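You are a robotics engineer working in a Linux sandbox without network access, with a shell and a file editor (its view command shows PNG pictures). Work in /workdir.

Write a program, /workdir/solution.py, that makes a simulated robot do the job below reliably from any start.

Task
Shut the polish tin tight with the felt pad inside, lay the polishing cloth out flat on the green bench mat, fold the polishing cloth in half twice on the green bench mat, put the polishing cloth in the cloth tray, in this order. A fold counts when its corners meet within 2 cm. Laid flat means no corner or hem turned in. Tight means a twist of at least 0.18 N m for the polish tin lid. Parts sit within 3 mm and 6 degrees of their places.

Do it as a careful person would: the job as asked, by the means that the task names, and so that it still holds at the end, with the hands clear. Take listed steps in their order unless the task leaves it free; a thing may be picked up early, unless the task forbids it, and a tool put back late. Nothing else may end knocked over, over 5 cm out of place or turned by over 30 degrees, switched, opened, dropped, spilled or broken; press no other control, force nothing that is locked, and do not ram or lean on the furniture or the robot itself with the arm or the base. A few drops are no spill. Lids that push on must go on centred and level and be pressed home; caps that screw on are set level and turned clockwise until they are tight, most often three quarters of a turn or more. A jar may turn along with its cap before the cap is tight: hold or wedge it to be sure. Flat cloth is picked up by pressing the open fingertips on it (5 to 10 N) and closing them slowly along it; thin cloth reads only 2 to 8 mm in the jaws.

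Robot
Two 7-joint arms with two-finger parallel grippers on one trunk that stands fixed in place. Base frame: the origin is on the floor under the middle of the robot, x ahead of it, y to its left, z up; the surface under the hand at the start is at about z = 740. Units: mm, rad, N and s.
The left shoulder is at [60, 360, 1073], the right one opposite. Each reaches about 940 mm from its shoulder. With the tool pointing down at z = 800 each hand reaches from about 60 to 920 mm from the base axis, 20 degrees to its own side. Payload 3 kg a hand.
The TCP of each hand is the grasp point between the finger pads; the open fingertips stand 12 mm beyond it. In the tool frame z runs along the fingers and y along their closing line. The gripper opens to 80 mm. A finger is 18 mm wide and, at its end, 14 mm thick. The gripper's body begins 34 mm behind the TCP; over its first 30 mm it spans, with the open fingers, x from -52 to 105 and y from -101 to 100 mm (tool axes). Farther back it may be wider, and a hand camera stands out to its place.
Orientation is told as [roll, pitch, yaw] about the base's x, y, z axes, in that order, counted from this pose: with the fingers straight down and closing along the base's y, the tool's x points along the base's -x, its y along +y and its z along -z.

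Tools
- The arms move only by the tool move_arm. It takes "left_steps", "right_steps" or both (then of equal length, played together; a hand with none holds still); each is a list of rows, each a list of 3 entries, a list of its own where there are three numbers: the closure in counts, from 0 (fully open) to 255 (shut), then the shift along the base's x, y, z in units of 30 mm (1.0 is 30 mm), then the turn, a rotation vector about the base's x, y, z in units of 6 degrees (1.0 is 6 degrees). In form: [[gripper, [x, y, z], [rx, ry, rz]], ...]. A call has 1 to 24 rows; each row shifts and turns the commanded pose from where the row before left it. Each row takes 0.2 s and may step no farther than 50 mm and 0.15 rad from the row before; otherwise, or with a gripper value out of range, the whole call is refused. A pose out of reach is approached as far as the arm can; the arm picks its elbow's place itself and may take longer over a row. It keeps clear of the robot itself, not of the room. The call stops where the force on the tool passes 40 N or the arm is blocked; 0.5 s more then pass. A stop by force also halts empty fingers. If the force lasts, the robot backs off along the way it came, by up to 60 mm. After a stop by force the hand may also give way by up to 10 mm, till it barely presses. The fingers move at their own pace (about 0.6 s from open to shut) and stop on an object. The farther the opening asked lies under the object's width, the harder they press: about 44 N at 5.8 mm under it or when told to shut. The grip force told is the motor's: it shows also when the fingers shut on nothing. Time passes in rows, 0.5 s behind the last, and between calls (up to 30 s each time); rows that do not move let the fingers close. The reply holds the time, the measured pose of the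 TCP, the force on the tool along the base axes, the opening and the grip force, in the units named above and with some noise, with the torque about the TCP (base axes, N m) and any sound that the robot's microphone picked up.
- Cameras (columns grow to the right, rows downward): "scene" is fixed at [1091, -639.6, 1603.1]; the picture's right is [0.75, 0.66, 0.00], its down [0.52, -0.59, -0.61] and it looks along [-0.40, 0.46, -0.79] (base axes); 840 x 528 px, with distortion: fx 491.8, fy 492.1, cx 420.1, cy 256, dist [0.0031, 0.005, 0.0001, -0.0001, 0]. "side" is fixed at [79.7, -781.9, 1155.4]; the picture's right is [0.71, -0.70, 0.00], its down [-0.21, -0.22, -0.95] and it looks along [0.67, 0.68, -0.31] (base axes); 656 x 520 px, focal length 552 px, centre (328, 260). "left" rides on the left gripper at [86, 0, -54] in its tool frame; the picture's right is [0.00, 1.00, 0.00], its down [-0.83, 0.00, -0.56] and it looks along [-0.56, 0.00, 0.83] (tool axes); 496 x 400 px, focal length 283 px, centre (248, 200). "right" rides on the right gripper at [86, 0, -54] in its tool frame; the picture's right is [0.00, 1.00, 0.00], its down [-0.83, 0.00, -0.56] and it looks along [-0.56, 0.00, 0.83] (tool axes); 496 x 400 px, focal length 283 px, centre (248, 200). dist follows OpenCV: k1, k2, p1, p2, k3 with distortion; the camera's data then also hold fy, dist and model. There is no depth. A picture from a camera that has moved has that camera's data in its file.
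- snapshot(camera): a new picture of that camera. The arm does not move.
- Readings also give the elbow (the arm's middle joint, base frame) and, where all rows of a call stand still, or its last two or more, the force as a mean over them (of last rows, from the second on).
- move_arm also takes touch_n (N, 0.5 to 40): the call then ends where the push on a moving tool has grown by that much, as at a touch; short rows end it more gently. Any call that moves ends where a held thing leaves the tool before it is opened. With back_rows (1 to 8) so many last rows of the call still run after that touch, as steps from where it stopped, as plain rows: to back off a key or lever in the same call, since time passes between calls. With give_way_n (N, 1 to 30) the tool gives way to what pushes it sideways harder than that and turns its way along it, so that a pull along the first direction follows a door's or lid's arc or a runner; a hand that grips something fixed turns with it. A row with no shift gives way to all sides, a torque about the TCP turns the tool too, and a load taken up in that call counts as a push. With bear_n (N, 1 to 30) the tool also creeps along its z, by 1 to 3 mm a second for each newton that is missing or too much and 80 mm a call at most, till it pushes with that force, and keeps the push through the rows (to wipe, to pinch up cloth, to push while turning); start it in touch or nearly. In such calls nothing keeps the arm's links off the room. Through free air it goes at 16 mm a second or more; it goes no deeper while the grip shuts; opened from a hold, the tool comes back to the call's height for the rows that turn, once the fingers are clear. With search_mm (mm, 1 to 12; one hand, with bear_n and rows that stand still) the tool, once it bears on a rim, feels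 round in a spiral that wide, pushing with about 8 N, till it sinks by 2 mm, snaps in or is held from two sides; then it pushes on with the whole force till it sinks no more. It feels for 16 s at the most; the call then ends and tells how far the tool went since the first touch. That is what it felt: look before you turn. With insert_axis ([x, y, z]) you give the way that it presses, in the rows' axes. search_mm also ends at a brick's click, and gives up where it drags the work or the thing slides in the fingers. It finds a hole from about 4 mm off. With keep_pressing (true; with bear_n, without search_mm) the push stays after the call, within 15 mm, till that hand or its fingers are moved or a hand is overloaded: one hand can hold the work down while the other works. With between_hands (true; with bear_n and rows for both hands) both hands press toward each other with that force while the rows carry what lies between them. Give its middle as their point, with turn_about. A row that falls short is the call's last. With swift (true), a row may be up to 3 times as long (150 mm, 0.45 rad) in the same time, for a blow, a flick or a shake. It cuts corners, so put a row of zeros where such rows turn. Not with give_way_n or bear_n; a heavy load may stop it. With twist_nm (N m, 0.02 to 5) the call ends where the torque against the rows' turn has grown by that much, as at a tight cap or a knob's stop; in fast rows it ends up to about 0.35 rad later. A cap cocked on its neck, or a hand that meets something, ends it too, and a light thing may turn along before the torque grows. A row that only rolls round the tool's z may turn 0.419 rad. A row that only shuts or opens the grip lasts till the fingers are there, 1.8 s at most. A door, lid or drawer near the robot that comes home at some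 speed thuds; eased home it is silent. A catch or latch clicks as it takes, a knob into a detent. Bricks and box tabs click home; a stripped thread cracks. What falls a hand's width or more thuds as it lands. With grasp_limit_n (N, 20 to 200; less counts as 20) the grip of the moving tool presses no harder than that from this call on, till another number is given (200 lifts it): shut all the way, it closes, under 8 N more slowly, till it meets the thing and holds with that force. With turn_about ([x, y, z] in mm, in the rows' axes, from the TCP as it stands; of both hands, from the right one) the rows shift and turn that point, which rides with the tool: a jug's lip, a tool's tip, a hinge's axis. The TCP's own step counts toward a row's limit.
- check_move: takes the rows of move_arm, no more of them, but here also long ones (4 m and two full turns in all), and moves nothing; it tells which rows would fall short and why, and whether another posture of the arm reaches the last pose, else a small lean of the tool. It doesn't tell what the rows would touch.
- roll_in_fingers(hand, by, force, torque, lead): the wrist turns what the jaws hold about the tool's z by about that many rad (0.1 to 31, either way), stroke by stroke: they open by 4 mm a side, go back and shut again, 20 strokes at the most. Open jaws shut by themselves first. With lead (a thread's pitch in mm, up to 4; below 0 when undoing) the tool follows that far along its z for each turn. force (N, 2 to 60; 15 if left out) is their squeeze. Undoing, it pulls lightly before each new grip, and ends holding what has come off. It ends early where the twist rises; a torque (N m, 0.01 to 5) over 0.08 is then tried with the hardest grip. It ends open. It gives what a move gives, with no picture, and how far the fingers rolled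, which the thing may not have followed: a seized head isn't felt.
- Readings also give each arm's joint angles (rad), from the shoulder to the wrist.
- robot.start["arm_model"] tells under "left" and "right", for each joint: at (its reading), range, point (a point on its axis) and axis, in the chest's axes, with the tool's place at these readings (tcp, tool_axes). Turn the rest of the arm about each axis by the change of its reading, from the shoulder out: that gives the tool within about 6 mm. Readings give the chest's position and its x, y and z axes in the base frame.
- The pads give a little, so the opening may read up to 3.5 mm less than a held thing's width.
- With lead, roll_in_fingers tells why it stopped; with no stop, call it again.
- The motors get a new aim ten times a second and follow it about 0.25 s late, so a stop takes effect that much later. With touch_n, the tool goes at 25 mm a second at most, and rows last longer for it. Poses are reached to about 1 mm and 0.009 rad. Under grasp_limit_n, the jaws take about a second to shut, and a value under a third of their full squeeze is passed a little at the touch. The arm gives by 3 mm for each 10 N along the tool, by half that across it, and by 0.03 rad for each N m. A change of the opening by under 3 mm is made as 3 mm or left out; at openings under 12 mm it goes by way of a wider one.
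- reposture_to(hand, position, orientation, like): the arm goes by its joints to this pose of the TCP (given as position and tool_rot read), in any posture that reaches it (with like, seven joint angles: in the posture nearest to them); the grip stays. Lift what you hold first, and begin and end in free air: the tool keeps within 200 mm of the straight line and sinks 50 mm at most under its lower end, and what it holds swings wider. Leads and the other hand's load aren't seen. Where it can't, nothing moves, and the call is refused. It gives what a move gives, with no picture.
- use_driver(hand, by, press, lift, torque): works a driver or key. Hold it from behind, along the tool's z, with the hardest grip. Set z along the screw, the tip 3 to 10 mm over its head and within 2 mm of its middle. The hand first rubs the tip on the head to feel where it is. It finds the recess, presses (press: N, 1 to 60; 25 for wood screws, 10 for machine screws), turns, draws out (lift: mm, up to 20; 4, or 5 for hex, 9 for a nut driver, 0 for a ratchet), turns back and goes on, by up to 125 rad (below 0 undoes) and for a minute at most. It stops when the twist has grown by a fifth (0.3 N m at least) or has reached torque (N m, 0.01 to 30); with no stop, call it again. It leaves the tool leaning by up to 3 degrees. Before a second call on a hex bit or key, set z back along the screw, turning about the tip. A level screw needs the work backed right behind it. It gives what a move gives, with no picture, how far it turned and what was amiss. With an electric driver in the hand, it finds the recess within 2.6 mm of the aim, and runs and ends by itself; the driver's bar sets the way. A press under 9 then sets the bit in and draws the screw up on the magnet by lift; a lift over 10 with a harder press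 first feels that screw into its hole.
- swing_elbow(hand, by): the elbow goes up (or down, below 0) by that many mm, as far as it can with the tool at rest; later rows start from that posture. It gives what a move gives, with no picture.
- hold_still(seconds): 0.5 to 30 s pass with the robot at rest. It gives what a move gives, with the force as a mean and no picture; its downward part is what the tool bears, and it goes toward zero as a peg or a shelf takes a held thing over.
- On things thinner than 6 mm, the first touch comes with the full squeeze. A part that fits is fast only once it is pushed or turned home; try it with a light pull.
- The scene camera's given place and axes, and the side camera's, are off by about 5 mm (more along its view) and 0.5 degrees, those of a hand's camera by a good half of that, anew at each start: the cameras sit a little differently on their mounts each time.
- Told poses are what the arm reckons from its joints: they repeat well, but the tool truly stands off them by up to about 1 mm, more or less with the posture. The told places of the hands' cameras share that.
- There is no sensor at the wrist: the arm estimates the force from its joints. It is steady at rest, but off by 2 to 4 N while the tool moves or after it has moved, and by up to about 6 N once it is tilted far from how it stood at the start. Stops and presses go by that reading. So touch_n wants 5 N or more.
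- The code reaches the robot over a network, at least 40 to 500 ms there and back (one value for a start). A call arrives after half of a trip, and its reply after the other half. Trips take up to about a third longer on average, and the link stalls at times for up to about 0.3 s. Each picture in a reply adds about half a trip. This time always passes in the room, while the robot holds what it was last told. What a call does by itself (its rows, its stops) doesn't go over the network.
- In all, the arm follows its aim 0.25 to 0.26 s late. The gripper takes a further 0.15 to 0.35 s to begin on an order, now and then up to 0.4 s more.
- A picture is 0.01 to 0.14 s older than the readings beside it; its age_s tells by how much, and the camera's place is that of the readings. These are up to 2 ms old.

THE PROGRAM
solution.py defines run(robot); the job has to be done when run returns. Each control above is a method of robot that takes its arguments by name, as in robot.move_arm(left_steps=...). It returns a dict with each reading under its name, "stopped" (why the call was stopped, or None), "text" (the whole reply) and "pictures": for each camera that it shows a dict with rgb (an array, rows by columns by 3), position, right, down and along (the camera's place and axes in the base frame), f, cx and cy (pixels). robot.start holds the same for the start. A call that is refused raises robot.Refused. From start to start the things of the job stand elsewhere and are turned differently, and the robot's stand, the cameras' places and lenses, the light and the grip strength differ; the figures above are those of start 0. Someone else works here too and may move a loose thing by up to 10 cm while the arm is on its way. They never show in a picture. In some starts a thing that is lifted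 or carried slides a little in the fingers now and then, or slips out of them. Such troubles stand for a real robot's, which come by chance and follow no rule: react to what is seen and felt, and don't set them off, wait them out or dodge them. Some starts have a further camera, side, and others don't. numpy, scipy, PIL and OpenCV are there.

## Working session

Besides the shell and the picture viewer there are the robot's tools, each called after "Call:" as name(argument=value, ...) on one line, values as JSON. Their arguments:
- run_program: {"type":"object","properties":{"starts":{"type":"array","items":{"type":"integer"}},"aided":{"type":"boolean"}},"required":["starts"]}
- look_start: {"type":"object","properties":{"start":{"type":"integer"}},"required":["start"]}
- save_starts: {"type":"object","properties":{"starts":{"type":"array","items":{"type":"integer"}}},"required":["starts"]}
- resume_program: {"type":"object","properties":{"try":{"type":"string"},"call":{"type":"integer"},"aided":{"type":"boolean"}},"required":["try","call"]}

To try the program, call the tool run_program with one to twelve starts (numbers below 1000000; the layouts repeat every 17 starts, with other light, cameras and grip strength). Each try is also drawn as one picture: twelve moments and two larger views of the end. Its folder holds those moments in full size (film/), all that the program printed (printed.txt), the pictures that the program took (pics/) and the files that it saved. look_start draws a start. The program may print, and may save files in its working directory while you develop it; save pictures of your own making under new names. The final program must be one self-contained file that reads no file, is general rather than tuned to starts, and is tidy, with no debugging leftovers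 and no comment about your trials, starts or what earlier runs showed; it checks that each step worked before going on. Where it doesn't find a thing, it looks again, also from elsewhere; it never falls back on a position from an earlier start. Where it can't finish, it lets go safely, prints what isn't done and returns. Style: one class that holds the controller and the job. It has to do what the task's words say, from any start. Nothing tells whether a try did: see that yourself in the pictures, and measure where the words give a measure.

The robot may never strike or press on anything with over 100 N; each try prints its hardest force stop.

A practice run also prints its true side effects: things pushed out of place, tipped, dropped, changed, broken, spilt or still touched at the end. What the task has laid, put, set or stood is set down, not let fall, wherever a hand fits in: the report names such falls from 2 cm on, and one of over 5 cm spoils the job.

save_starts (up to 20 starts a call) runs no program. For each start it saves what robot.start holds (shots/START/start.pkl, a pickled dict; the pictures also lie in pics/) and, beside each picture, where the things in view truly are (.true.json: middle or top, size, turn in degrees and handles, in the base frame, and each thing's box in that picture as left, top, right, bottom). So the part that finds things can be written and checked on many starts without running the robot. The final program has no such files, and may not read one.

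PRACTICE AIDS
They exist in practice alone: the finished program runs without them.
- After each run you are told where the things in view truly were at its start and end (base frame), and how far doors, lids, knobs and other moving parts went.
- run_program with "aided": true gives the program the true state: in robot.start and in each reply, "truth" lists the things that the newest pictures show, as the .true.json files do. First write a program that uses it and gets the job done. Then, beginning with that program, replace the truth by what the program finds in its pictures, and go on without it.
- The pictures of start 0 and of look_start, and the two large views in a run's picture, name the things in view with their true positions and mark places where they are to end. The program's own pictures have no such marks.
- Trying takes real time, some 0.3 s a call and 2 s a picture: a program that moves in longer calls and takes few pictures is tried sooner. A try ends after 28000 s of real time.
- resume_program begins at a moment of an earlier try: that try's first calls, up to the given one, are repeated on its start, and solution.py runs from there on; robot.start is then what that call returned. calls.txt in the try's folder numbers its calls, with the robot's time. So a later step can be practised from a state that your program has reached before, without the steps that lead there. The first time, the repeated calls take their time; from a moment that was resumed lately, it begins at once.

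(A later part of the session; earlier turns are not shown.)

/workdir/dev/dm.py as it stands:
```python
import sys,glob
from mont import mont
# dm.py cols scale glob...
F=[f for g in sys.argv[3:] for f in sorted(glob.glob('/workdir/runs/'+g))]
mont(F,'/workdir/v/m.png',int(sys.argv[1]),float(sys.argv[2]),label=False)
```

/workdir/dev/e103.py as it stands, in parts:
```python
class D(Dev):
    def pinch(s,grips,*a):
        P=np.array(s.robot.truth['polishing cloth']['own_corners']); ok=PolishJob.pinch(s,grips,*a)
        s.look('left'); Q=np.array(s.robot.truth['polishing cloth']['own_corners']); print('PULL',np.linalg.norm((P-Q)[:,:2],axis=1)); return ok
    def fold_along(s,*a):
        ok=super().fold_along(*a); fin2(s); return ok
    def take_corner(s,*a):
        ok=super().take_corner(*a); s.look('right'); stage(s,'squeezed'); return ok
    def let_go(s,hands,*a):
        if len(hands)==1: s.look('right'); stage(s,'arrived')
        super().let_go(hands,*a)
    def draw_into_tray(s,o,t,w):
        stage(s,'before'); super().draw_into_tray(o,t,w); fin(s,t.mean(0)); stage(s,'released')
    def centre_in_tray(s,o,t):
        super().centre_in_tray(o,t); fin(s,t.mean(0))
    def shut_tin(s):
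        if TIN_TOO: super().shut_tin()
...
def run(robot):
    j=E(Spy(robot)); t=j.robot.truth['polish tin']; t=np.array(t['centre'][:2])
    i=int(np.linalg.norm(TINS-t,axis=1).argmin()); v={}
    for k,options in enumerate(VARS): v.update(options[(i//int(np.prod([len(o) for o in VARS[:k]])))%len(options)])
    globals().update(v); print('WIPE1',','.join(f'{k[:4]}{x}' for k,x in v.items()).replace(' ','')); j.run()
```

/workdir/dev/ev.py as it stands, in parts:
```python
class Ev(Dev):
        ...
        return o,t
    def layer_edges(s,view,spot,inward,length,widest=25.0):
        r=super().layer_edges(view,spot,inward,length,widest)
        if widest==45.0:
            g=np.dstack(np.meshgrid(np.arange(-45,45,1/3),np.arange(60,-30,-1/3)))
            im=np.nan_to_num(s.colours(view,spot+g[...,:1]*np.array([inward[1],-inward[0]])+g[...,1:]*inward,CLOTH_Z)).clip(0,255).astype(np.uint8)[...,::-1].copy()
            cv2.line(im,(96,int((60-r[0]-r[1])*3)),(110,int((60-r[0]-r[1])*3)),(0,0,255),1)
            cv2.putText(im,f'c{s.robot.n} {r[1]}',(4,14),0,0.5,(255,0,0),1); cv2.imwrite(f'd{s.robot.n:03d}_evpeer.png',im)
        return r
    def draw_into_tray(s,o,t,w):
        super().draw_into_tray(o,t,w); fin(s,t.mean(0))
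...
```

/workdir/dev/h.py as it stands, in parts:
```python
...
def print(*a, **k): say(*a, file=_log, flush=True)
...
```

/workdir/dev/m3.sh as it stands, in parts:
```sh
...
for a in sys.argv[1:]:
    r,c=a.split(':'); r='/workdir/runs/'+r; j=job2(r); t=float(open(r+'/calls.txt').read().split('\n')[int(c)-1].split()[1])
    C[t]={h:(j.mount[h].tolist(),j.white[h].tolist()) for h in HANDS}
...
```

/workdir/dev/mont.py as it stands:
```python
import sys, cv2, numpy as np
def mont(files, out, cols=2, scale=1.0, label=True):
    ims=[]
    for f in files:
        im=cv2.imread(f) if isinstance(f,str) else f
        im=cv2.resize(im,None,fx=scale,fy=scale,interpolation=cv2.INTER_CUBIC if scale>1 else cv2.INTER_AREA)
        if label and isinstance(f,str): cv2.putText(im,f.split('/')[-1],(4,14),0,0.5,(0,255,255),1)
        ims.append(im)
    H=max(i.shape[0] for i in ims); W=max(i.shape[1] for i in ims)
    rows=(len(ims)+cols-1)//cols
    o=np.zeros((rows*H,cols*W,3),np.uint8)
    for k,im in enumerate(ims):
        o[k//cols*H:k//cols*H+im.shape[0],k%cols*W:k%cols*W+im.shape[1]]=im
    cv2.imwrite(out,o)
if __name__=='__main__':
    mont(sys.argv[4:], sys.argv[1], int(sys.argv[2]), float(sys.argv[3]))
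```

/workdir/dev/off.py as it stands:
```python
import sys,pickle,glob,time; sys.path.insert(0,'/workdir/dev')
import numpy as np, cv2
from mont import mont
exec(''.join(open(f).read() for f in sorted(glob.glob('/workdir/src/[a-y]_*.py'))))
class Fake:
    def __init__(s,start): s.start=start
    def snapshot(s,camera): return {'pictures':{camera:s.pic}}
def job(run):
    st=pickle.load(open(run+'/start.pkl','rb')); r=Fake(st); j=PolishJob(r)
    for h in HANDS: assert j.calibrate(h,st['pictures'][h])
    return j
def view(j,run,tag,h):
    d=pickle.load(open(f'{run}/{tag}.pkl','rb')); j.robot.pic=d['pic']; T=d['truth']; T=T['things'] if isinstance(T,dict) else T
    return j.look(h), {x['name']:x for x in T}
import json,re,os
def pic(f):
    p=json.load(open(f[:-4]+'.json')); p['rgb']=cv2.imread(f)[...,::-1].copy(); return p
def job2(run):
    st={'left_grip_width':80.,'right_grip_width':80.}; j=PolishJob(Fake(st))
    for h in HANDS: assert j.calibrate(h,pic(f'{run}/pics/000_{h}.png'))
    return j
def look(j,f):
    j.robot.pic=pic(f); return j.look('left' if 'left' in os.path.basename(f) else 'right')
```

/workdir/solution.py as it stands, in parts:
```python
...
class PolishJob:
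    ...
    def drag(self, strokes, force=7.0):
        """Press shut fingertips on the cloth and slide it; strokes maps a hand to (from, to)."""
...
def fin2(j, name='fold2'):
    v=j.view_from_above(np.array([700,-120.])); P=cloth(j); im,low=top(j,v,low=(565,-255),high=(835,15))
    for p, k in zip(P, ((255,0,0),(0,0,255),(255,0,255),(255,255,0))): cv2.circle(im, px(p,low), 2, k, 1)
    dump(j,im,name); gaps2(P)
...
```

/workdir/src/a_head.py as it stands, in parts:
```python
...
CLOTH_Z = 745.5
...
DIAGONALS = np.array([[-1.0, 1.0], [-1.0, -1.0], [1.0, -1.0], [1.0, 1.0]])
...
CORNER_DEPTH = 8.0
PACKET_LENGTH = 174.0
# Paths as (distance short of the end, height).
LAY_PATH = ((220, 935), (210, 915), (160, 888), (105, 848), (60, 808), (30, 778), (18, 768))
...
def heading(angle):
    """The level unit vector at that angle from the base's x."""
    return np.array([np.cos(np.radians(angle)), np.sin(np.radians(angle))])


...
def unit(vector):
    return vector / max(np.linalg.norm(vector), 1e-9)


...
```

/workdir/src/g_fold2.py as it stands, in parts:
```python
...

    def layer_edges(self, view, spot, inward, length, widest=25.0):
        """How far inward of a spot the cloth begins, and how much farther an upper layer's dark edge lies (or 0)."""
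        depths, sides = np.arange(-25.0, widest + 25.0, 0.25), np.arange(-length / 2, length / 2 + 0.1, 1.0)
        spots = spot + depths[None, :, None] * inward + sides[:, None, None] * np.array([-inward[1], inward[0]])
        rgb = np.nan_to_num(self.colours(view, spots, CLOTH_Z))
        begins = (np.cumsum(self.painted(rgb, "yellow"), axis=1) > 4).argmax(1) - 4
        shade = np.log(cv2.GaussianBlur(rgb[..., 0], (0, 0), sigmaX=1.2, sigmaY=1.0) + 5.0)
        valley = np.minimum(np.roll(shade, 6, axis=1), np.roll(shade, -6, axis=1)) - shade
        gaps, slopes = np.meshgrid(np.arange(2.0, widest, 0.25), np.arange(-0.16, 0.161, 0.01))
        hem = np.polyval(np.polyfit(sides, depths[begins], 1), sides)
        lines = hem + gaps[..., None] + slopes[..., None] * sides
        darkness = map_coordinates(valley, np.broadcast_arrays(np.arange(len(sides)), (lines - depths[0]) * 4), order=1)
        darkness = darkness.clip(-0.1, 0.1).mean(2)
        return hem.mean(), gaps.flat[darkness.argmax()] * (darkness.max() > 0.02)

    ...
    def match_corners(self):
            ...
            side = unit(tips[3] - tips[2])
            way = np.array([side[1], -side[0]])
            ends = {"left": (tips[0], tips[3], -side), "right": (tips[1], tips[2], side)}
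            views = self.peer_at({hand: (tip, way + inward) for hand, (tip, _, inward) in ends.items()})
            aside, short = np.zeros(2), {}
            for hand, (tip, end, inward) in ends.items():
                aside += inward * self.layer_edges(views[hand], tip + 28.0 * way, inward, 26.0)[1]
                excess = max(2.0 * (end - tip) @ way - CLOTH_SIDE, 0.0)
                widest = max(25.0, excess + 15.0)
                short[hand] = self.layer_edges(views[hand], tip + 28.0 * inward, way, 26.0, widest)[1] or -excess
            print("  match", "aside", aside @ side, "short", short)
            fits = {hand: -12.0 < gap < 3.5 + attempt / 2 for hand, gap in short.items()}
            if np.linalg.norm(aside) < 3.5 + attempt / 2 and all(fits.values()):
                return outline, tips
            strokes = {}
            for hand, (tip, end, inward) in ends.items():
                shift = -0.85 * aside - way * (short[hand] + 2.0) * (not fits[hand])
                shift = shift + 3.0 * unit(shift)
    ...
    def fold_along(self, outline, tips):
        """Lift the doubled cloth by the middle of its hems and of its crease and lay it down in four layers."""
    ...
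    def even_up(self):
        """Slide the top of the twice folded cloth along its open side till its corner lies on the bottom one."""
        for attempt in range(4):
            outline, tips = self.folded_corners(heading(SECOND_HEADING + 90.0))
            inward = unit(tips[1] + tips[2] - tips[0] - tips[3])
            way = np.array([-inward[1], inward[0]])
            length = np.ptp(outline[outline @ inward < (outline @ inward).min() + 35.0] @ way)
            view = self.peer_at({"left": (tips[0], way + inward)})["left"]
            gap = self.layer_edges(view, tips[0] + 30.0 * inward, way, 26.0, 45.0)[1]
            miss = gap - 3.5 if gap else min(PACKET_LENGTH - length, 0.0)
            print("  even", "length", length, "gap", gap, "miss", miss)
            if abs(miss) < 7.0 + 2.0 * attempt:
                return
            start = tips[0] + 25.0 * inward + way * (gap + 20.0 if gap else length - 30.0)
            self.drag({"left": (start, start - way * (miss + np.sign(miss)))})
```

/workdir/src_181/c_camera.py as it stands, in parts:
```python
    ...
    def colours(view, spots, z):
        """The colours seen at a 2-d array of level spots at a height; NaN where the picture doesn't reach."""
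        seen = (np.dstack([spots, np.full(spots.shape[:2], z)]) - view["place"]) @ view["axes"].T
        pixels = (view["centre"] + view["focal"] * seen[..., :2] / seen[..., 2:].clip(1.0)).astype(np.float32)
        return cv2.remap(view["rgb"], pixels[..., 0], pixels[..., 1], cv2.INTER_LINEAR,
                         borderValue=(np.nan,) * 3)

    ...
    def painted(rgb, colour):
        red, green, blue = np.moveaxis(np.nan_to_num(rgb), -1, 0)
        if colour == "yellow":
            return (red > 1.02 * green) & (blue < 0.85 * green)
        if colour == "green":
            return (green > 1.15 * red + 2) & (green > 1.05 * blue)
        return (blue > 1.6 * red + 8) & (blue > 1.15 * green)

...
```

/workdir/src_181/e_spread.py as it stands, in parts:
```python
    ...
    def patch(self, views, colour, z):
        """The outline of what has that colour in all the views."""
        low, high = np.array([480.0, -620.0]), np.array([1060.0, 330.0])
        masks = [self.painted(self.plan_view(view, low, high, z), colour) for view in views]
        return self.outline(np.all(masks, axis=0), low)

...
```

View /workdir/v/m.png

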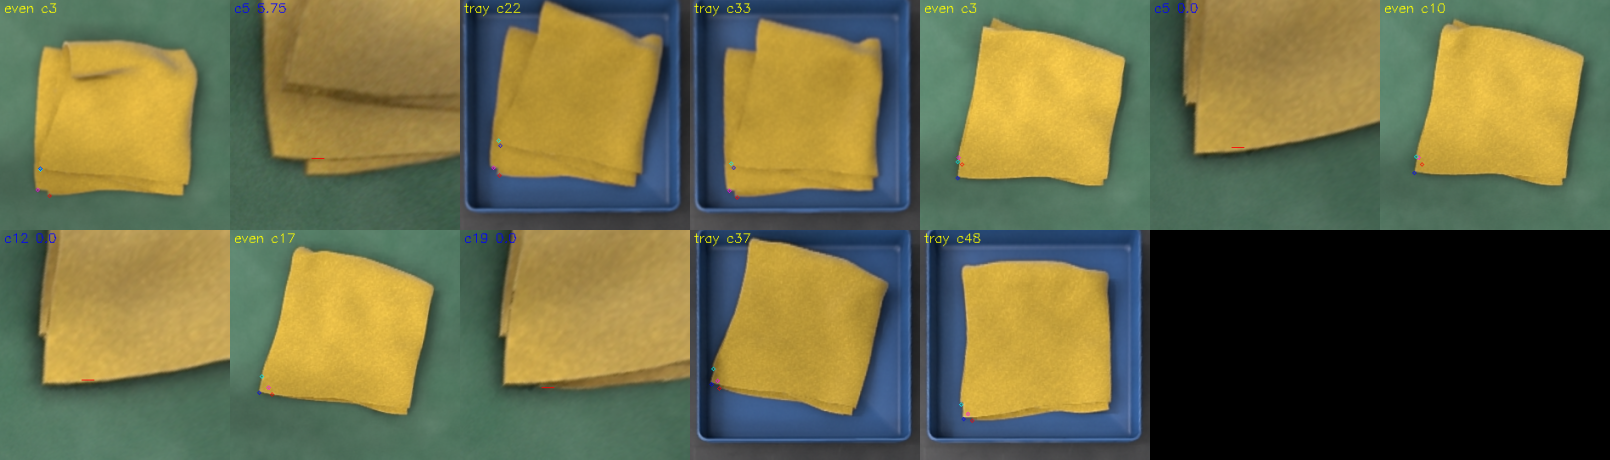

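```bash
cd /workdir/dev; ls ../runs/182_start1042/pics | head -8; cat > le.py <<'E'
from off import *
np.set_printoptions(precision=0,suppress=True,linewidth=220)
def prof(j,view,spot,inward,length,widest,sp=6):
    depths, sides = np.arange(-25.0, widest + 25.0, 0.25), np.arange(-length / 2, length / 2 + 0.1, 1.0)
    spots = spot + depths[None, :, None] * inward + sides[:, None, None] * np.array([-inward[1], inward[0]])
    rgb = np.nan_to_num(j.colours(view, spots, CLOTH_Z))
    begins = (np.cumsum(j.painted(rgb, "yellow"), axis=1) > 4).argmax(1) - 4
    shade = np.log(cv2.GaussianBlur(rgb[..., 0], (0, 0), sigmaX=1.2, sigmaY=1.0) + 5.0)
    valley = np.minimum(np.roll(shade, sp, axis=1), np.roll(shade, -sp, axis=1)) - shade
    gaps, slopes = np.meshgrid(np.arange(2.0, widest, 0.25), np.arange(-0.26, 0.261, 0.01))
    hem = np.polyval(np.polyfit(sides, depths[begins], 1), sides)
    lines = hem + gaps[..., None] + slopes[..., None] * sides
    d = map_coordinates(valley, np.broadcast_arrays(np.arange(len(sides)), (lines - depths[0]) * 4), order=1)
    return d.clip(-0.1, 0.1).mean(2).max(0)[:168].reshape(-1,4).max(1)*1000
for r,base in (('182_start1042','181_start1042'),('183_start1043','181_start1043')):
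    j=job2('/workdir/runs/'+base); F=sorted(glob.glob(f'/workdir/runs/{r}/pics/*.png'))
    for a,b in zip(F,F[1:]):
        if 'right' in a and 'left' in b:
            o=j.patch([look(j,a)],'yellow',CLOTH_Z); way=heading(-8); D=DIAGONALS@[way,[-way[1],way[0]]]
            if o is None: continue
            tips=o[(o@D.T).argmax(0)].astype(float); inward=unit(tips[1]+tips[2]-tips[0]-tips[3]); way=np.array([-inward[1],inward[0]]); v=look(j,b)
            for st in (30,42):
              for sp in (6,10): print(r,b[-12:],st,sp,' '.join(f'{x:3.0f}' for x in prof(j,v,tips[0]+st*inward,way,26,45,sp)))
E
python le.py
```

```text
120_right.json
120_right.png
122_left.json
122_left.png
124_right.json
124_right.png
127_right.json
127_right.png
182_start1042 122_left.png 30 6 -45 -32   4  92  76 -11  -6  -2  -3  -1  -3  -6  -7 -10  -7  -5  -9 -15 -13 -13 -19 -32 -37 -37 -40 -41 -30  20  50  18 -25 -23 -31 -12  -4  -4   3   3  -3  -1  -2  -1
182_start1042 122_left.png 30 10 -43 -20  29  95  91 -11 -10  -8  -5  -6  -6  -9 -16 -19 -14 -14 -20 -27 -30 -36 -46 -54 -41 -39 -36 -27 -10  82  95  85 -12 -14 -23 -32 -10  -4  -5  -1  -2  -5  -6  -5
182_start1042 122_left.png 42 6 -51 -12  87  82 -15 -11  -1   2   1  -4  -0  -0  -4  -5 -10 -19 -25 -27 -29 -34 -33 -30 -31 -39  32  38  19 -41 -28 -28 -24  -7  -6  -9  -9  -3  -1   2   0   3  -2  -6
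182_start1042 122_left.png 42 10 -49 -16  80  84  -7 -12 -12  -1  -2  -8  -4  -4 -10 -13 -26 -37 -46 -46 -47 -51 -41 -32 -35 -29  73  82  71  -7 -29 -29 -22 -16 -15 -17 -15  -4  -4   2   2   0  -0  -7
183_start1043 124_left.png 30 6 -34  -7  -5  -3  -2  -1  -5  -7  -5  -1  -1   2   5   4   9  -0  -1  -4  -6 -11 -11 -11  -4  -5 -11 -12 -12  -4  -6  -9  -3  -3   0  -2  -1  -2  -3  -5  -3  -1  -1  -3
183_start1043 124_left.png 30 10 -42 -47  -6  -5  -8  -7  -9 -13  -5  -6  -5  -1   2   2   8   3  -0  -2  -5 -16 -20 -14 -13 -16 -21 -21 -14 -12 -17 -12  -9  -2  -1  -3  -3  -3  -3  -1   0  -1  -4  -4
183_start1043 124_left.png 42 6 -33  -3   1   1   1   2  -2  -1   4  -2  -5  -3  -3  -5   3   4  -0  -6  -6  -7  -7  -9  -6  -4  -7  -6  -9 -12 -11  -0  -2  -5  -5   0  -3  -6  -4   2  -1   0   2   1
183_start1043 124_left.png 42 10 -41 -36  -4  -6  -3  -2  -5   0   1  -7  -4  -5  -7  -3   4   5   3  -6 -13 -13 -14 -20 -12 -13 -16 -15 -24 -21  -9  -3  -6 -11  -6  -5  -9  -8  -4  -3   2   4   6   3
183_start1043 132_left.png 30 6 -35  -4  -3  -3  -6  -3  -3 -10  -6  -5  -1  -1   4   4   4  -2   3  -1  -6 -11  -9  -2  -1  -9 -10 -14  -3  -1 -11 -10  -6  -4  -2  -2  -4  -2  -2  -2  -3   1  -0  -2
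183_start1043 132_left.png 30 10 -43 -47  -7  -7 -11 -11 -11 -16 -13 -15 -11  -4  -2   1   1   1   5   1  -8 -16 -13  -8  -9 -19 -24 -19 -10 -11 -24 -17 -12  -5  -4  -5  -5  -0   1  -2  -3  -0  -1  -1
183_start1043 132_left.png 42 6 -41  -0  -1  -2  -2  -1  -3  -2  -0  -5  -5  -1  -3  -4   3   4  -1  -3  -1  -2  -1  -8  -5  -6  -9  -8 -11 -14  -7  -0   0  -9  -3  -3  -3  -5  -6  -3   2   3   3   1
183_start1043 132_left.png 42 10 -50 -55  -4  -7  -7  -6  -9  -5  -5  -5  -5  -9  -9  -4   5   4   1  -7  -7  -5  -8 -14 -13 -16 -20 -21 -25 -22  -9  -4  -6 -11  -7  -6  -6 -10 -10   2   6   5   5   7
183_start1043 141_left.png 30 6 -15 -55 -43 -25  -5  -1  -1  -3   2  -3  -9  -8  -7  -3  -5  -1   0  -1  -1   0   1  -2  -7  -6   2   1  -7 -10 -14 -15  -8  -8 -11 -10  -1  -1  -6  -7  -5  -4  -4   1
183_start1043 141_left.png 30 10 -53 -72 -59 -50 -21  -4  -4  -5  -5  -9 -17 -18 -11  -8  -5  -2  -0  -2   2   2  -3  -5  -7  -4  -2  -4 -13 -19 -24 -23 -16 -16 -21 -11  -5  -8 -11  -8  -6  -5  -1   1
183_start1043 141_left.png 42 6  10  32 -27 -32 -12  -2   3   2  -4  -4  -4  -2   2  -3  -6  -1  -4  -2   2  -0  -4  -3   1   0  -1  -4  -0   1  -3  -7 -11 -14  -6  -3  -5 -10  -6  -5  -6  -5  -3  -2
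183_start1043 141_left.png 42 10 -54   4 -28 -50 -34 -13  -3  -4  -5  -6  -7  -4  -4  -5  -4  -3  -3   3   3   1  -5  -8  -5  -4  -5  -7  -3  -3 -11 -16 -24 -17  -6  -6 -14 -19 -10 -10 -10 -10  -6  -3
```

```bash
cd /workdir; python - <<'E'
p='src/g_fold2.py'; s=open(p).read()
s=s.replace('''    def layer_edges(self, view, spot, inward, length, widest=25.0):
        """How far inward of a spot the cloth begins, and how much farther an upper layer's dark edge lies (or 0)."""
''','''    def layer_edges(self, view, spot, inward, length, widest=25.0, faintest=1.0):
        """How far inward of a spot the cloth begins, and how much farther an upper layer's dark edge lies (or 0).

        Of several edges the innermost counts, if it has at least the faintest share of the darkest one's contrast.
        """
''')
s=s.replace('''        return hem.mean(), gaps.flat[darkness.argmax()] * (darkness.max() > 0.02)''','''        return hem.mean(), gaps[darkness >= max(faintest * darkness.max(), 0.02)].max(initial=0.0)''')
s=s.replace('''            gap = self.layer_edges(view, tips[0] + 30.0 * inward, way, 26.0, 45.0)[1]
            miss = gap - 3.5 if gap else min(PACKET_LENGTH - length, 0.0)
            print("  even", "length", length, "gap", gap, "miss", miss)
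            if abs(miss) < 7.0 + 2.0 * attempt:
                return
            start = tips[0] + 25.0 * inward + way * (gap + 20.0 if gap else length - 30.0)
            self.drag({"left": (start, start - way * (miss + np.sign(miss)))})
''','''            gap = self.layer_edges(view, tips[0] + 38.0 * inward, way, 26.0, 45.0, 0.3)[1]
            print("  even", "length", length, "gap", gap)
            if gap > 11.0 + attempt:
                start, shift = tips[0] + 25.0 * inward + (gap + 18.0) * way, -(gap - 2.0) * way
            elif not gap and length > 182.0 + attempt:
                start, shift = tips[0] + 25.0 * inward + 115.0 * way, (length - 176.0) * (way + 0.4 * inward)
            else:
                return
            self.drag({"left": (start, start + shift)})
''')
s=s.replace("widest = max(25.0, excess + 15.0)","widest = max(45.0, excess + 15.0)")
s=s.replace('''                short[hand] = self.layer_edges''','''                print("  old short", self.layer_edges(views[hand], tip + 28.0 * inward, way, 26.0, max(25.0, excess + 15.0))[1])
                short[hand] = self.layer_edges''')
open(p,'w').write(s)
p='src/a_head.py'; s=open(p).read()
s=s.replace('\nPACKET_LENGTH = 174.0','')
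open(p,'w').write(s)
E
cd dev; sed -i 's/def layer_edges(s,view,spot,inward,length,widest=25.0):/def layer_edges(s,view,spot,inward,length,widest=25.0,f=1.0):/; s/r=super().layer_edges(view,spot,inward,length,widest)/r=super().layer_edges(view,spot,inward,length,widest,f)/; s/if widest==45.0:/if f<1:/' ev.py
python - <<'E'
s=open('e103.py').read()
ev=open('ev.py').read().split('    def draw_into_tray')[0]
s=s.replace('class D(Dev):',ev+'class D(Ev):').replace('''    def fold_along(s,*a):
        ok=super().fold_along(*a); fin2(s); return ok
''','')
s=s.replace("globals().update(v)","SECOND_PINCH_ASIDE['right']=v.get('RIGHT',5.0); globals().update(v)")
open('e105.py','w').write(s)
E
./var.sh e105.py 103 'VARS=[[dict(RIGHT=5.0),dict(RIGHT=1.5),dict(RIGHT=8.5)]]'; python -m py_compile ../solution.py
```

```text
(no output)
```

Call:
run_program(starts=[1051,1052,1053,1054,1055,1056,1057,1058,1059,1060,1061,1062], aided=true)

```text
start 1051: the program ran to its end; ended at 149 s after 71 calls; force stops 1, the hardest at 40 N; side effects: none; picture: runs/184_start1051/film.png
truly, at the start (base frame, mm): polish tin middle [645.0, 237.0, 760.0], turned -65.0 degrees; felt pad middle [679.0, 352.0, 746.0], turned -54.0 degrees; polish tin lid middle [832.0, 255.0, 746.0], turned -79.0 degrees; polishing cloth middle [765.0, -29.0, 759.0], its own corners [[660.0, 30.0, 745.0], [696.0, -147.0, 745.0], [853.0, -97.0, 745.0], [822.0, 87.0, 745.0]], 33% lying open; green bench mat top [765.0, -50.0, 744.0], turned -90.0 degrees; cloth tray top [765.0, -415.0, 744.0], turned -90.0 degrees; cloth tray middle [765.0, -415.0, 755.0], turned -90.0 degrees
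truly, at the end (base frame, mm): polish tin middle [645.0, 237.0, 760.0], turned -65.0 degrees; felt pad middle [679.0, 352.0, 746.0], turned -54.0 degrees; polish tin lid middle [832.0, 255.0, 746.0], turned -79.0 degrees; polishing cloth middle [742.0, -37.0, 747.0], its own corners [[570.0, 134.0, 745.0], [592.0, -208.0, 745.0], [890.0, -208.0, 745.0], [901.0, 130.0, 745.0]], 94% lying open; green bench mat top [765.0, -50.0, 744.0], turned -90.0 degrees; cloth tray top [765.0, -415.0, 744.0], turned -90.0 degrees; cloth tray middle [765.0, -415.0, 755.0], turned -90.0 degrees

start 1052: the program ran to its end; ended at 261 s after 144 calls; force stops 1, the hardest at 40 N; side effects: none; picture: runs/184_start1052/film.png
truly, at the start (base frame, mm): polish tin middle [726.0, 248.0, 760.0], turned -79.0 degrees; felt pad middle [793.0, 366.0, 746.0], turned -71.0 degrees; polish tin lid middle [855.0, 244.0, 746.0], turned -110.0 degrees; polishing cloth middle [765.0, -29.0, 759.0], its own corners [[660.0, 30.0, 745.0], [696.0, -147.0, 745.0], [853.0, -97.0, 745.0], [822.0, 87.0, 745.0]], 33% lying open; green bench mat top [765.0, -50.0, 744.0], turned -90.0 degrees; cloth tray top [765.0, -415.0, 744.0], turned -90.0 degrees; cloth tray middle [765.0, -415.0, 755.0], turned -90.0 degrees
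truly, at the end (base frame, mm): polish tin middle [726.0, 248.0, 760.0], turned -79.0 degrees; felt pad middle [793.0, 366.0, 746.0], turned -71.0 degrees; polish tin lid middle [855.0, 244.0, 746.0], turned -110.0 degrees; polishing cloth middle [764.0, -414.0, 749.0], its own corners [[678.0, -335.0, 750.0], [683.0, -334.0, 746.0], [689.0, -330.0, 747.0], [691.0, -328.0, 748.0]], 26% lying open; green bench mat top [765.0, -50.0, 744.0], turned -90.0 degrees; cloth tray top [765.0, -415.0, 744.0], turned -90.0 degrees; cloth tray middle [765.0, -415.0, 755.0], turned -90.0 degrees

start 1053: the program ran to its end; ended at 281 s after 154 calls; force stops 0; side effects: none; picture: runs/184_start1053/film.png
truly, at the start (base frame, mm): polish tin middle [696.0, 284.0, 760.0], turned -88.0 degrees; felt pad middle [760.0, 358.0, 746.0], turned -83.0 degrees; polish tin lid middle [804.0, 241.0, 746.0], turned -113.0 degrees; polishing cloth middle [765.0, -29.0, 759.0], its own corners [[660.0, 30.0, 745.0], [696.0, -147.0, 745.0], [853.0, -96.0, 745.0], [822.0, 88.0, 745.0]], 33% lying open; green bench mat top [765.0, -50.0, 744.0], turned -90.0 degrees; cloth tray top [765.0, -415.0, 744.0], turned -90.0 degrees; cloth tray middle [765.0, -415.0, 755.0], turned -90.0 degrees
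truly, at the end (base frame, mm): polish tin middle [696.0, 284.0, 760.0], turned -88.0 degrees; felt pad middle [760.0, 358.0, 746.0], turned -83.0 degrees; polish tin lid middle [804.0, 241.0, 746.0], turned -113.0 degrees; polishing cloth middle [761.0, -418.0, 749.0], its own corners [[689.0, -334.0, 751.0], [677.0, -331.0, 746.0], [684.0, -331.0, 747.0], [704.0, -329.0, 748.0]], 26% lying open; green bench mat top [765.0, -50.0, 744.0], turned -90.0 degrees; cloth tray top [765.0, -415.0, 744.0], turned -90.0 degrees; cloth tray middle [765.0, -415.0, 755.0], turned -90.0 degrees

start 1054: the program ran to its end; ended at 357 s after 178 calls; force stops 2, the hardest at 40 N; side effects: none; picture: runs/184_start1054/film.png
truly, at the start (base frame, mm): polish tin middle [675.0, 250.0, 760.0], turned -78.0 degrees; felt pad middle [795.0, 379.0, 746.0], turned -65.0 degrees; polish tin lid middle [816.0, 239.0, 746.0], turned -101.0 degrees; polishing cloth middle [765.0, -29.0, 759.0], its own corners [[660.0, 30.0, 745.0], [696.0, -147.0, 745.0], [853.0, -97.0, 745.0], [822.0, 87.0, 745.0]], 33% lying open; green bench mat top [765.0, -50.0, 744.0], turned -90.0 degrees; cloth tray top [765.0, -415.0, 744.0], turned -90.0 degrees; cloth tray middle [765.0, -415.0, 755.0], turned -90.0 degrees
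truly, at the end (base frame, mm): polish tin middle [702.0, 294.0, 760.0], turned -73.0 degrees; felt pad middle [795.0, 379.0, 746.0], turned -65.0 degrees; polish tin lid middle [816.0, 239.0, 746.0], turned -101.0 degrees; polishing cloth middle [760.0, -415.0, 749.0], its own corners [[678.0, -330.0, 750.0], [678.0, -333.0, 746.0], [689.0, -332.0, 747.0], [693.0, -327.0, 748.0]], 25% lying open; green bench mat top [765.0, -50.0, 744.0], turned -90.0 degrees; cloth tray top [765.0, -415.0, 744.0], turned -90.0 degrees; cloth tray middle [765.0, -415.0, 755.0], turned -90.0 degrees

start 1055: the program ran to its end; ended at 309 s after 163 calls; force stops 1, the hardest at 40 N; side effects: none; picture: runs/184_start1055/film.png
truly, at the start (base frame, mm): polish tin middle [687.0, 235.0, 760.0], turned -112.0 degrees; felt pad middle [807.0, 321.0, 746.0], turned -122.0 degrees; polish tin lid middle [805.0, 237.0, 746.0], turned -76.0 degrees; polishing cloth middle [765.0, -29.0, 759.0], its own corners [[660.0, 30.0, 745.0], [696.0, -147.0, 745.0], [853.0, -96.0, 745.0], [822.0, 88.0, 745.0]], 33% lying open; green bench mat top [765.0, -50.0, 744.0], turned -90.0 degrees; cloth tray top [765.0, -415.0, 744.0], turned -90.0 degrees; cloth tray middle [765.0, -415.0, 755.0], turned -90.0 degrees; scrap tray middle [735.0, 890.0, 757.0], turned -90.0 degrees
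truly, at the end (base frame, mm): polish tin middle [687.0, 235.0, 760.0], turned -112.0 degrees; felt pad middle [807.0, 321.0, 746.0], turned -122.0 degrees; polish tin lid middle [805.0, 237.0, 746.0], turned -76.0 degrees; polishing cloth middle [771.0, -423.0, 750.0], its own corners [[698.0, -333.0, 750.0], [701.0, -330.0, 746.0], [715.0, -329.0, 747.0], [706.0, -329.0, 748.0]], 26% lying open; green bench mat top [765.0, -50.0, 744.0], turned -90.0 degrees; cloth tray top [765.0, -415.0, 744.0], turned -90.0 degrees; cloth tray middle [765.0, -415.0, 755.0], turned -90.0 degrees

start 1056: the program ran to its end; ended at 270 s after 143 calls; force stops 0; side effects: none; picture: runs/184_start1056/film.png
truly, at the start (base frame, mm): polish tin middle [633.0, 240.0, 760.0], turned -107.0 degrees; felt pad middle [719.0, 247.0, 746.0], turned -114.0 degrees; polish tin lid middle [827.0, 230.0, 746.0], turned -102.0 degrees; polishing cloth middle [765.0, -29.0, 759.0], its own corners [[660.0, 30.0, 745.0], [696.0, -147.0, 745.0], [853.0, -97.0, 745.0], [822.0, 87.0, 745.0]], 33% lying open; green bench mat top [765.0, -50.0, 744.0], turned -90.0 degrees; cloth tray top [765.0, -415.0, 744.0], turned -90.0 degrees; cloth tray middle [765.0, -415.0, 755.0], turned -90.0 degrees
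truly, at the end (base frame, mm): polish tin middle [633.0, 240.0, 760.0], turned -107.0 degrees; felt pad middle [719.0, 247.0, 746.0], turned -114.0 degrees; polish tin lid middle [827.0, 230.0, 746.0], turned -102.0 degrees; polishing cloth middle [758.0, -416.0, 750.0], its own corners [[685.0, -331.0, 750.0], [674.0, -334.0, 746.0], [680.0, -331.0, 746.0], [696.0, -331.0, 749.0]], 27% lying open; green bench mat top [765.0, -50.0, 744.0], turned -90.0 degrees; cloth tray top [765.0, -415.0, 744.0], turned -90.0 degrees; cloth tray middle [765.0, -415.0, 755.0], turned -90.0 degrees

start 1057: the program ran to its end; ended at 285 s after 151 calls; force stops 0; side effects: none; picture: runs/184_start1057/film.png
truly, at the start (base frame, mm): polish tin middle [674.0, 214.0, 760.0], turned -89.0 degrees; felt pad middle [747.0, 285.0, 746.0], turned -83.0 degrees; polish tin lid middle [827.0, 219.0, 746.0], turned -91.0 degrees; polishing cloth middle [765.0, -29.0, 759.0], its own corners [[660.0, 30.0, 745.0], [696.0, -147.0, 745.0], [853.0, -96.0, 745.0], [822.0, 88.0, 745.0]], 33% lying open; green bench mat top [765.0, -50.0, 744.0], turned -90.0 degrees; cloth tray top [765.0, -415.0, 744.0], turned -90.0 degrees
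truly, at the end (base frame, mm): polish tin middle [674.0, 214.0, 760.0], turned -89.0 degrees; felt pad middle [747.0, 285.0, 746.0], turned -83.0 degrees; polish tin lid middle [827.0, 219.0, 746.0], turned -91.0 degrees; polishing cloth middle [763.0, -415.0, 750.0], its own corners [[684.0, -330.0, 750.0], [676.0, -335.0, 746.0], [698.0, -326.0, 747.0], [697.0, -325.0, 748.0]], 25% lying open; green bench mat top [765.0, -50.0, 744.0], turned -90.0 degrees; cloth tray top [765.0, -415.0, 744.0], turned -90.0 degrees; cloth tray middle [765.0, -415.0, 755.0], turned -90.0 degrees

start 1058: the program ran to its end; ended at 257 s after 149 calls; force stops 2, the hardest at 40 N; side effects: none; picture: runs/184_start1058/film.png
truly, at the start (base frame, mm): polish tin middle [658.0, 248.0, 760.0], turned -102.0 degrees; felt pad middle [732.0, 352.0, 746.0], turned -63.0 degrees; polish tin lid middle [756.0, 230.0, 746.0], turned -118.0 degrees; polishing cloth middle [765.0, -29.0, 759.0], its own corners [[660.0, 30.0, 745.0], [696.0, -147.0, 745.0], [853.0, -96.0, 745.0], [822.0, 88.0, 745.0]], 33% lying open; green bench mat top [765.0, -50.0, 744.0], turned -90.0 degrees; cloth tray top [765.0, -415.0, 744.0], turned -90.0 degrees; cloth tray middle [765.0, -415.0, 755.0], turned -90.0 degrees
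truly, at the end (base frame, mm): polish tin middle [658.0, 248.0, 760.0], turned -102.0 degrees; felt pad middle [732.0, 352.0, 746.0], turned -63.0 degrees; polish tin lid middle [756.0, 230.0, 746.0], turned -118.0 degrees; polishing cloth middle [764.0, -411.0, 749.0], its own corners [[679.0, -337.0, 750.0], [679.0, -336.0, 746.0], [686.0, -330.0, 747.0], [684.0, -327.0, 749.0]], 26% lying open; green bench mat top [765.0, -50.0, 744.0], turned -90.0 degrees; cloth tray top [765.0, -415.0, 744.0], turned -90.0 degrees; cloth tray middle [765.0, -415.0, 755.0], turned -90.0 degrees

start 1059: the program ran to its end; ended at 320 s after 177 calls; force stops 2, the hardest at 40 N; side effects: none; picture: runs/184_start1059/film.png
truly, at the start (base frame, mm): polish tin middle [634.0, 258.0, 760.0], turned -80.0 degrees; felt pad middle [857.0, 350.0, 746.0], turned -60.0 degrees; polish tin lid middle [848.0, 232.0, 746.0], turned -92.0 degrees; polishing cloth middle [765.0, -29.0, 759.0], its own corners [[660.0, 30.0, 745.0], [696.0, -147.0, 745.0], [853.0, -96.0, 745.0], [822.0, 88.0, 745.0]], 33% lying open; green bench mat top [765.0, -50.0, 744.0], turned -90.0 degrees; cloth tray top [765.0, -415.0, 744.0], turned -90.0 degrees
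truly, at the end (base frame, mm): polish tin middle [634.0, 258.0, 760.0], turned -80.0 degrees; felt pad middle [857.0, 350.0, 746.0], turned -60.0 degrees; polish tin lid middle [848.0, 232.0, 746.0], turned -92.0 degrees; polishing cloth middle [761.0, -418.0, 751.0], its own corners [[695.0, -339.0, 751.0], [692.0, -333.0, 745.0], [683.0, -321.0, 747.0], [709.0, -329.0, 748.0]], 26% lying open; green bench mat top [765.0, -50.0, 744.0], turned -90.0 degrees; cloth tray top [765.0, -415.0, 744.0], turned -90.0 degrees; cloth tray middle [765.0, -415.0, 755.0], turned -90.0 degrees

start 1060: the program ran to its end; ended at 280 s after 153 calls; force stops 1, the hardest at 40 N; side effects: none; picture: runs/184_start1060/film.png
truly, at the start (base frame, mm): polish tin middle [665.0, 236.0, 760.0], turned -109.0 degrees; felt pad middle [769.0, 316.0, 746.0], turned -82.0 degrees; polish tin lid middle [804.0, 225.0, 746.0], turned -89.0 degrees; polishing cloth middle [765.0, -29.0, 759.0], its own corners [[660.0, 30.0, 745.0], [696.0, -147.0, 745.0], [853.0, -97.0, 745.0], [822.0, 87.0, 745.0]], 33% lying open; green bench mat top [765.0, -50.0, 744.0], turned -90.0 degrees; cloth tray top [765.0, -415.0, 744.0], turned -90.0 degrees; scrap tray middle [735.0, 890.0, 757.0], turned -90.0 degrees; cloth tray middle [765.0, -415.0, 755.0], turned -90.0 degrees
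truly, at the end (base frame, mm): polish tin middle [665.0, 236.0, 760.0], turned -109.0 degrees; felt pad middle [769.0, 316.0, 746.0], turned -82.0 degrees; polish tin lid middle [804.0, 225.0, 746.0], turned -89.0 degrees; polishing cloth middle [763.0, -413.0, 749.0], its own corners [[682.0, -331.0, 750.0], [681.0, -333.0, 746.0], [690.0, -331.0, 747.0], [685.0, -329.0, 748.0]], 26% lying open; green bench mat top [765.0, -50.0, 744.0], turned -90.0 degrees; cloth tray top [765.0, -415.0, 744.0], turned -90.0 degrees; cloth tray middle [765.0, -415.0, 755.0], turned -90.0 degrees

start 1061: the program ran to its end; ended at 311 s after 176 calls; force stops 1, the hardest at 40 N; side effects: none; picture: runs/184_start1061/film.png
truly, at the start (base frame, mm): polish tin middle [677.0, 254.0, 760.0], turned -60.0 degrees; felt pad middle [742.0, 377.0, 746.0], turned -62.0 degrees; polish tin lid middle [825.0, 229.0, 746.0], turned -93.0 degrees; polishing cloth middle [765.0, -29.0, 759.0], its own corners [[660.0, 30.0, 745.0], [696.0, -147.0, 745.0], [853.0, -96.0, 745.0], [822.0, 88.0, 745.0]], 33% lying open; green bench mat top [765.0, -50.0, 744.0], turned -90.0 degrees; cloth tray top [765.0, -415.0, 744.0], turned -90.0 degrees; cloth tray middle [765.0, -415.0, 755.0], turned -90.0 degrees
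truly, at the end (base frame, mm): polish tin middle [677.0, 254.0, 760.0], turned -60.0 degrees; felt pad middle [742.0, 377.0, 746.0], turned -62.0 degrees; polish tin lid middle [825.0, 229.0, 746.0], turned -93.0 degrees; polishing cloth middle [762.0, -413.0, 749.0], its own corners [[680.0, -330.0, 750.0], [679.0, -334.0, 746.0], [688.0, -332.0, 747.0], [684.0, -331.0, 748.0]], 27% lying open; green bench mat top [765.0, -50.0, 744.0], turned -90.0 degrees; cloth tray top [765.0, -415.0, 744.0], turned -90.0 degrees; cloth tray middle [765.0, -415.0, 755.0], turned -90.0 degrees

start 1062: the program ran to its end; ended at 280 s after 153 calls; force stops 1, the hardest at 40 N; side effects: none; picture: runs/184_start1062/film.png
truly, at the start (base frame, mm): polish tin middle [643.0, 227.0, 760.0], turned -96.0 degrees; felt pad middle [763.0, 354.0, 746.0], turned -60.0 degrees; polish tin lid middle [762.0, 238.0, 746.0], turned -73.0 degrees; polishing cloth middle [765.0, -29.0, 759.0], its own corners [[660.0, 30.0, 745.0], [696.0, -147.0, 745.0], [853.0, -96.0, 745.0], [822.0, 88.0, 745.0]], 33% lying open; green bench mat top [765.0, -50.0, 744.0], turned -90.0 degrees; cloth tray top [765.0, -415.0, 744.0], turned -90.0 degrees; cloth tray middle [765.0, -415.0, 755.0], turned -90.0 degrees
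truly, at the end (base frame, mm): polish tin middle [643.0, 227.0, 760.0], turned -96.0 degrees; felt pad middle [763.0, 354.0, 746.0], turned -60.0 degrees; polish tin lid middle [762.0, 238.0, 746.0], turned -73.0 degrees; polishing cloth middle [765.0, -412.0, 749.0], its own corners [[701.0, -317.0, 749.0], [690.0, -318.0, 746.0], [695.0, -314.0, 747.0], [724.0, -319.0, 749.0]], 29% lying open; green bench mat top [765.0, -50.0, 744.0], turned -90.0 degrees; cloth tray top [765.0, -415.0, 744.0], turned -90.0 degrees; cloth tray middle [765.0, -415.0, 755.0], turned -90.0 degrees
```

```bash
cd /workdir/runs; for r in 184_*; do echo == $r $(grep WIPE1 $r/log.txt) $(grep pinched $r/log.txt | tail -1) $(grep -c ' match ' $r/log.txt); grep -E "FOLD2|  even|Stopped" $r/log.txt | cut -c1-100; done; grep -l Traceback 184_*/printed.txt; cd ../dev; python dm.py 8 0.75 "184_*/d*_even.png"
```

```text
== 184_start1051 WIPE1 RIGH5.0 pinched [0.0, 2.8] 0
Stopped: one round only. Not done: lay the cloth out flat; fold the cloth twice; put the cloth in th
== 184_start1052 WIPE1 RIGH1.5 pinched [4.7, 6.2] 2
     FOLD2 A(-10,3,z5) B(1,-5,z1) C(3,-1,z2) D(5,3,z3) max 15.3
  even length 181.71229034129817 gap 0.0
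     FOLD2 A(-8,-2,z6) B(-2,-2,z2) C(4,1,z3) D(6,3,z4) max 14.5
     FOLD2 A(-7,-4,z6) B(-2,-3,z2) C(3,2,z3) D(5,5,z4) max 14.9
== 184_start1053 WIPE1 RIGH8.5 pinched [1.8] 2
     FOLD2 A(0,3,z6) B(-4,-5,z1) C(-7,-2,z3) D(11,4,z4) max 19.3
  even length 173.84333278998452 gap 7.75
     FOLD2 A(0,-3,z7) B(-11,1,z2) C(-4,1,z3) D(16,1,z4) max 27.4
     FOLD2 A(1,-3,z7) B(-11,-1,z2) C(-4,-0,z3) D(15,4,z4) max 27.1
== 184_start1054 WIPE1 RIGH5.0 pinched [4.2, 2.1] 2
     FOLD2 A(-6,3,z6) B(-4,-5,z1) C(3,-2,z3) D(8,3,z3) max 14.5
  even length 177.2981168988175 gap 4.0
     FOLD2 A(-6,2,z6) B(-7,-1,z2) C(4,-2,z3) D(9,2,z4) max 16.2
     FOLD2 A(-7,-0,z6) B(-6,-3,z2) C(5,-1,z3) D(8,5,z4) max 16.3
== 184_start1055 WIPE1 RIGH1.5 pinched [6.4, 9.0] 2
     FOLD2 A(-11,-1,z6) B(2,-4,z2) C(10,1,z2) D(-1,3,z4) max 21.4
  even length 184.97818286334416 gap 0.0
     FOLD2 A(-6,3,z6) B(-0,-5,z2) C(8,0,z2) D(-2,2,z4) max 14.5
  even length 178.38790266659737 gap 0.0
     FOLD2 A(-7,-4,z6) B(-4,-0,z2) C(10,3,z3) D(1,1,z4) max 17.7
== 184_start1056 WIPE1 RIGH8.5 pinched [4.2, 6.6] 2
     FOLD2 A(8,3,z6) B(-13,-8,z1) C(-7,1,z2) D(11,3,z4) max 26.1
  even length 193.6606262053083 gap 23.0
     FOLD2 A(-2,3,z4) B(-4,-7,z1) C(-1,1,z1) D(8,3,z3) max 15.4
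  even length 178.6225958849849 gap 6.25
     FOLD2 A(2,1,z6) B(-10,-2,z2) C(-3,1,z2) D(12,0,z5) max 22.2
     FOLD2 A(1,1,z6) B(-9,-4,z2) C(-4,0,z2) D(12,2,z5) max 22.4
== 184_start1057 WIPE1 RIGH5.0 pinched [6.3, 8.4] 2
     FOLD2 A(6,3,z6) B(-13,-11,z1) C(0,3,z2) D(6,4,z4) max 24.4
  even length 190.96234319817972 gap 20.25
     FOLD2 A(-5,2,z6) B(-8,-10,z2) C(4,4,z2) D(9,5,z4) max 22.6
  even length 177.78947538855232 gap 6.5
     FOLD2 A(-5,-0,z6) B(-14,-5,z2) C(10,3,z3) D(9,3,z4) max 25.3
     FOLD2 A(-5,-2,z6) B(-12,-8,z2) C(9,4,z3) D(8,5,z4) max 23.8
== 184_start1058 WIPE1 RIGH1.5 pinched [6.7, 9.8] 2
     FOLD2 A(-5,3,z6) B(-1,-5,z2) C(4,-1,z3) D(3,4,z4) max 10.7
  even length 178.130743298193 gap 0.0
     FOLD2 A(-4,-4,z6) B(-3,-3,z2) C(4,2,z3) D(3,5,z5) max 11.4
     FOLD2 A(-2,-5,z6) B(-2,-4,z2) C(4,3,z3) D(1,6,z5) max 11.2
== 184_start1059 WIPE1 RIGH8.5 pinched [3.5, 3.5] 2
     FOLD2 A(6,1,z7) B(1,-8,z1) C(-15,3,z1) D(8,4,z3) max 23.2
  even length 152.2806405340524 gap 24.25
     FOLD2 A(-4,-2,z7) B(10,-5,z1) C(-13,3,z1) D(8,4,z4) max 25.1
  even length 150.6518460563783 gap 10.0
     FOLD2 A(-1,-8,z7) B(-3,-2,z1) C(-11,10,z3) D(15,1,z4) max 27.7
     FOLD2 A(1,-8,z7) B(-2,-3,z1) C(-13,8,z3) D(14,3,z4) max 27.2
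== 184_start1060 WIPE1 RIGH5.0 pinched [4.3, 1.9] 2
     FOLD2 A(-3,3,z6) B(-1,-3,z2) C(5,-1,z2) D(-1,1,z4) max 10.2
  even length 174.22633559068424 gap 0.0
     FOLD2 A(-2,-0,z6) B(-4,-2,z2) C(5,-0,z3) D(1,2,z4) max 9.1
     FOLD2 A(-2,-0,z6) B(-3,-2,z2) C(5,1,z3) D(0,2,z4) max 9.3
== 184_start1061 WIPE1 RIGH1.5 pinched [3.9, 7.8] 2
     FOLD2 A(-12,5,z4) B(4,-5,z1) C(8,-3,z2) D(-0,3,z2) max 21.6
  even length 186.39226294397974 gap 0.0
     FOLD2 A(-4,8,z5) B(1,-6,z1) C(5,-4,z2) D(-2,2,z4) max 15.8
  even length 176.33057943712106 gap 0.0
     FOLD2 A(-1,1,z16) B(-4,-2,z2) C(5,-0,z3) D(1,1,z4) max 14.5
     FOLD2 A(-3,1,z6) B(-3,-3,z2) C(5,0,z3) D(1,1,z4) max 9.3
== 184_start1062 WIPE1 RIGH8.5 pinched [3.6, 3.8] 2
     FOLD2 A(10,4,z7) B(-11,-12,z1) C(-14,2,z1) D(16,6,z5) max 32.9
  even length 196.66373574711588 gap 24.75
     FOLD2 A(-6,0,z5) B(-6,-11,z1) C(-9,4,z1) D(21,7,z5) max 32.4
  even length 180.04468450068532 gap 5.25
     FOLD2 A(-1,-0,z5) B(-12,-3,z2) C(-8,2,z3) D(22,1,z5) max 34.1
```

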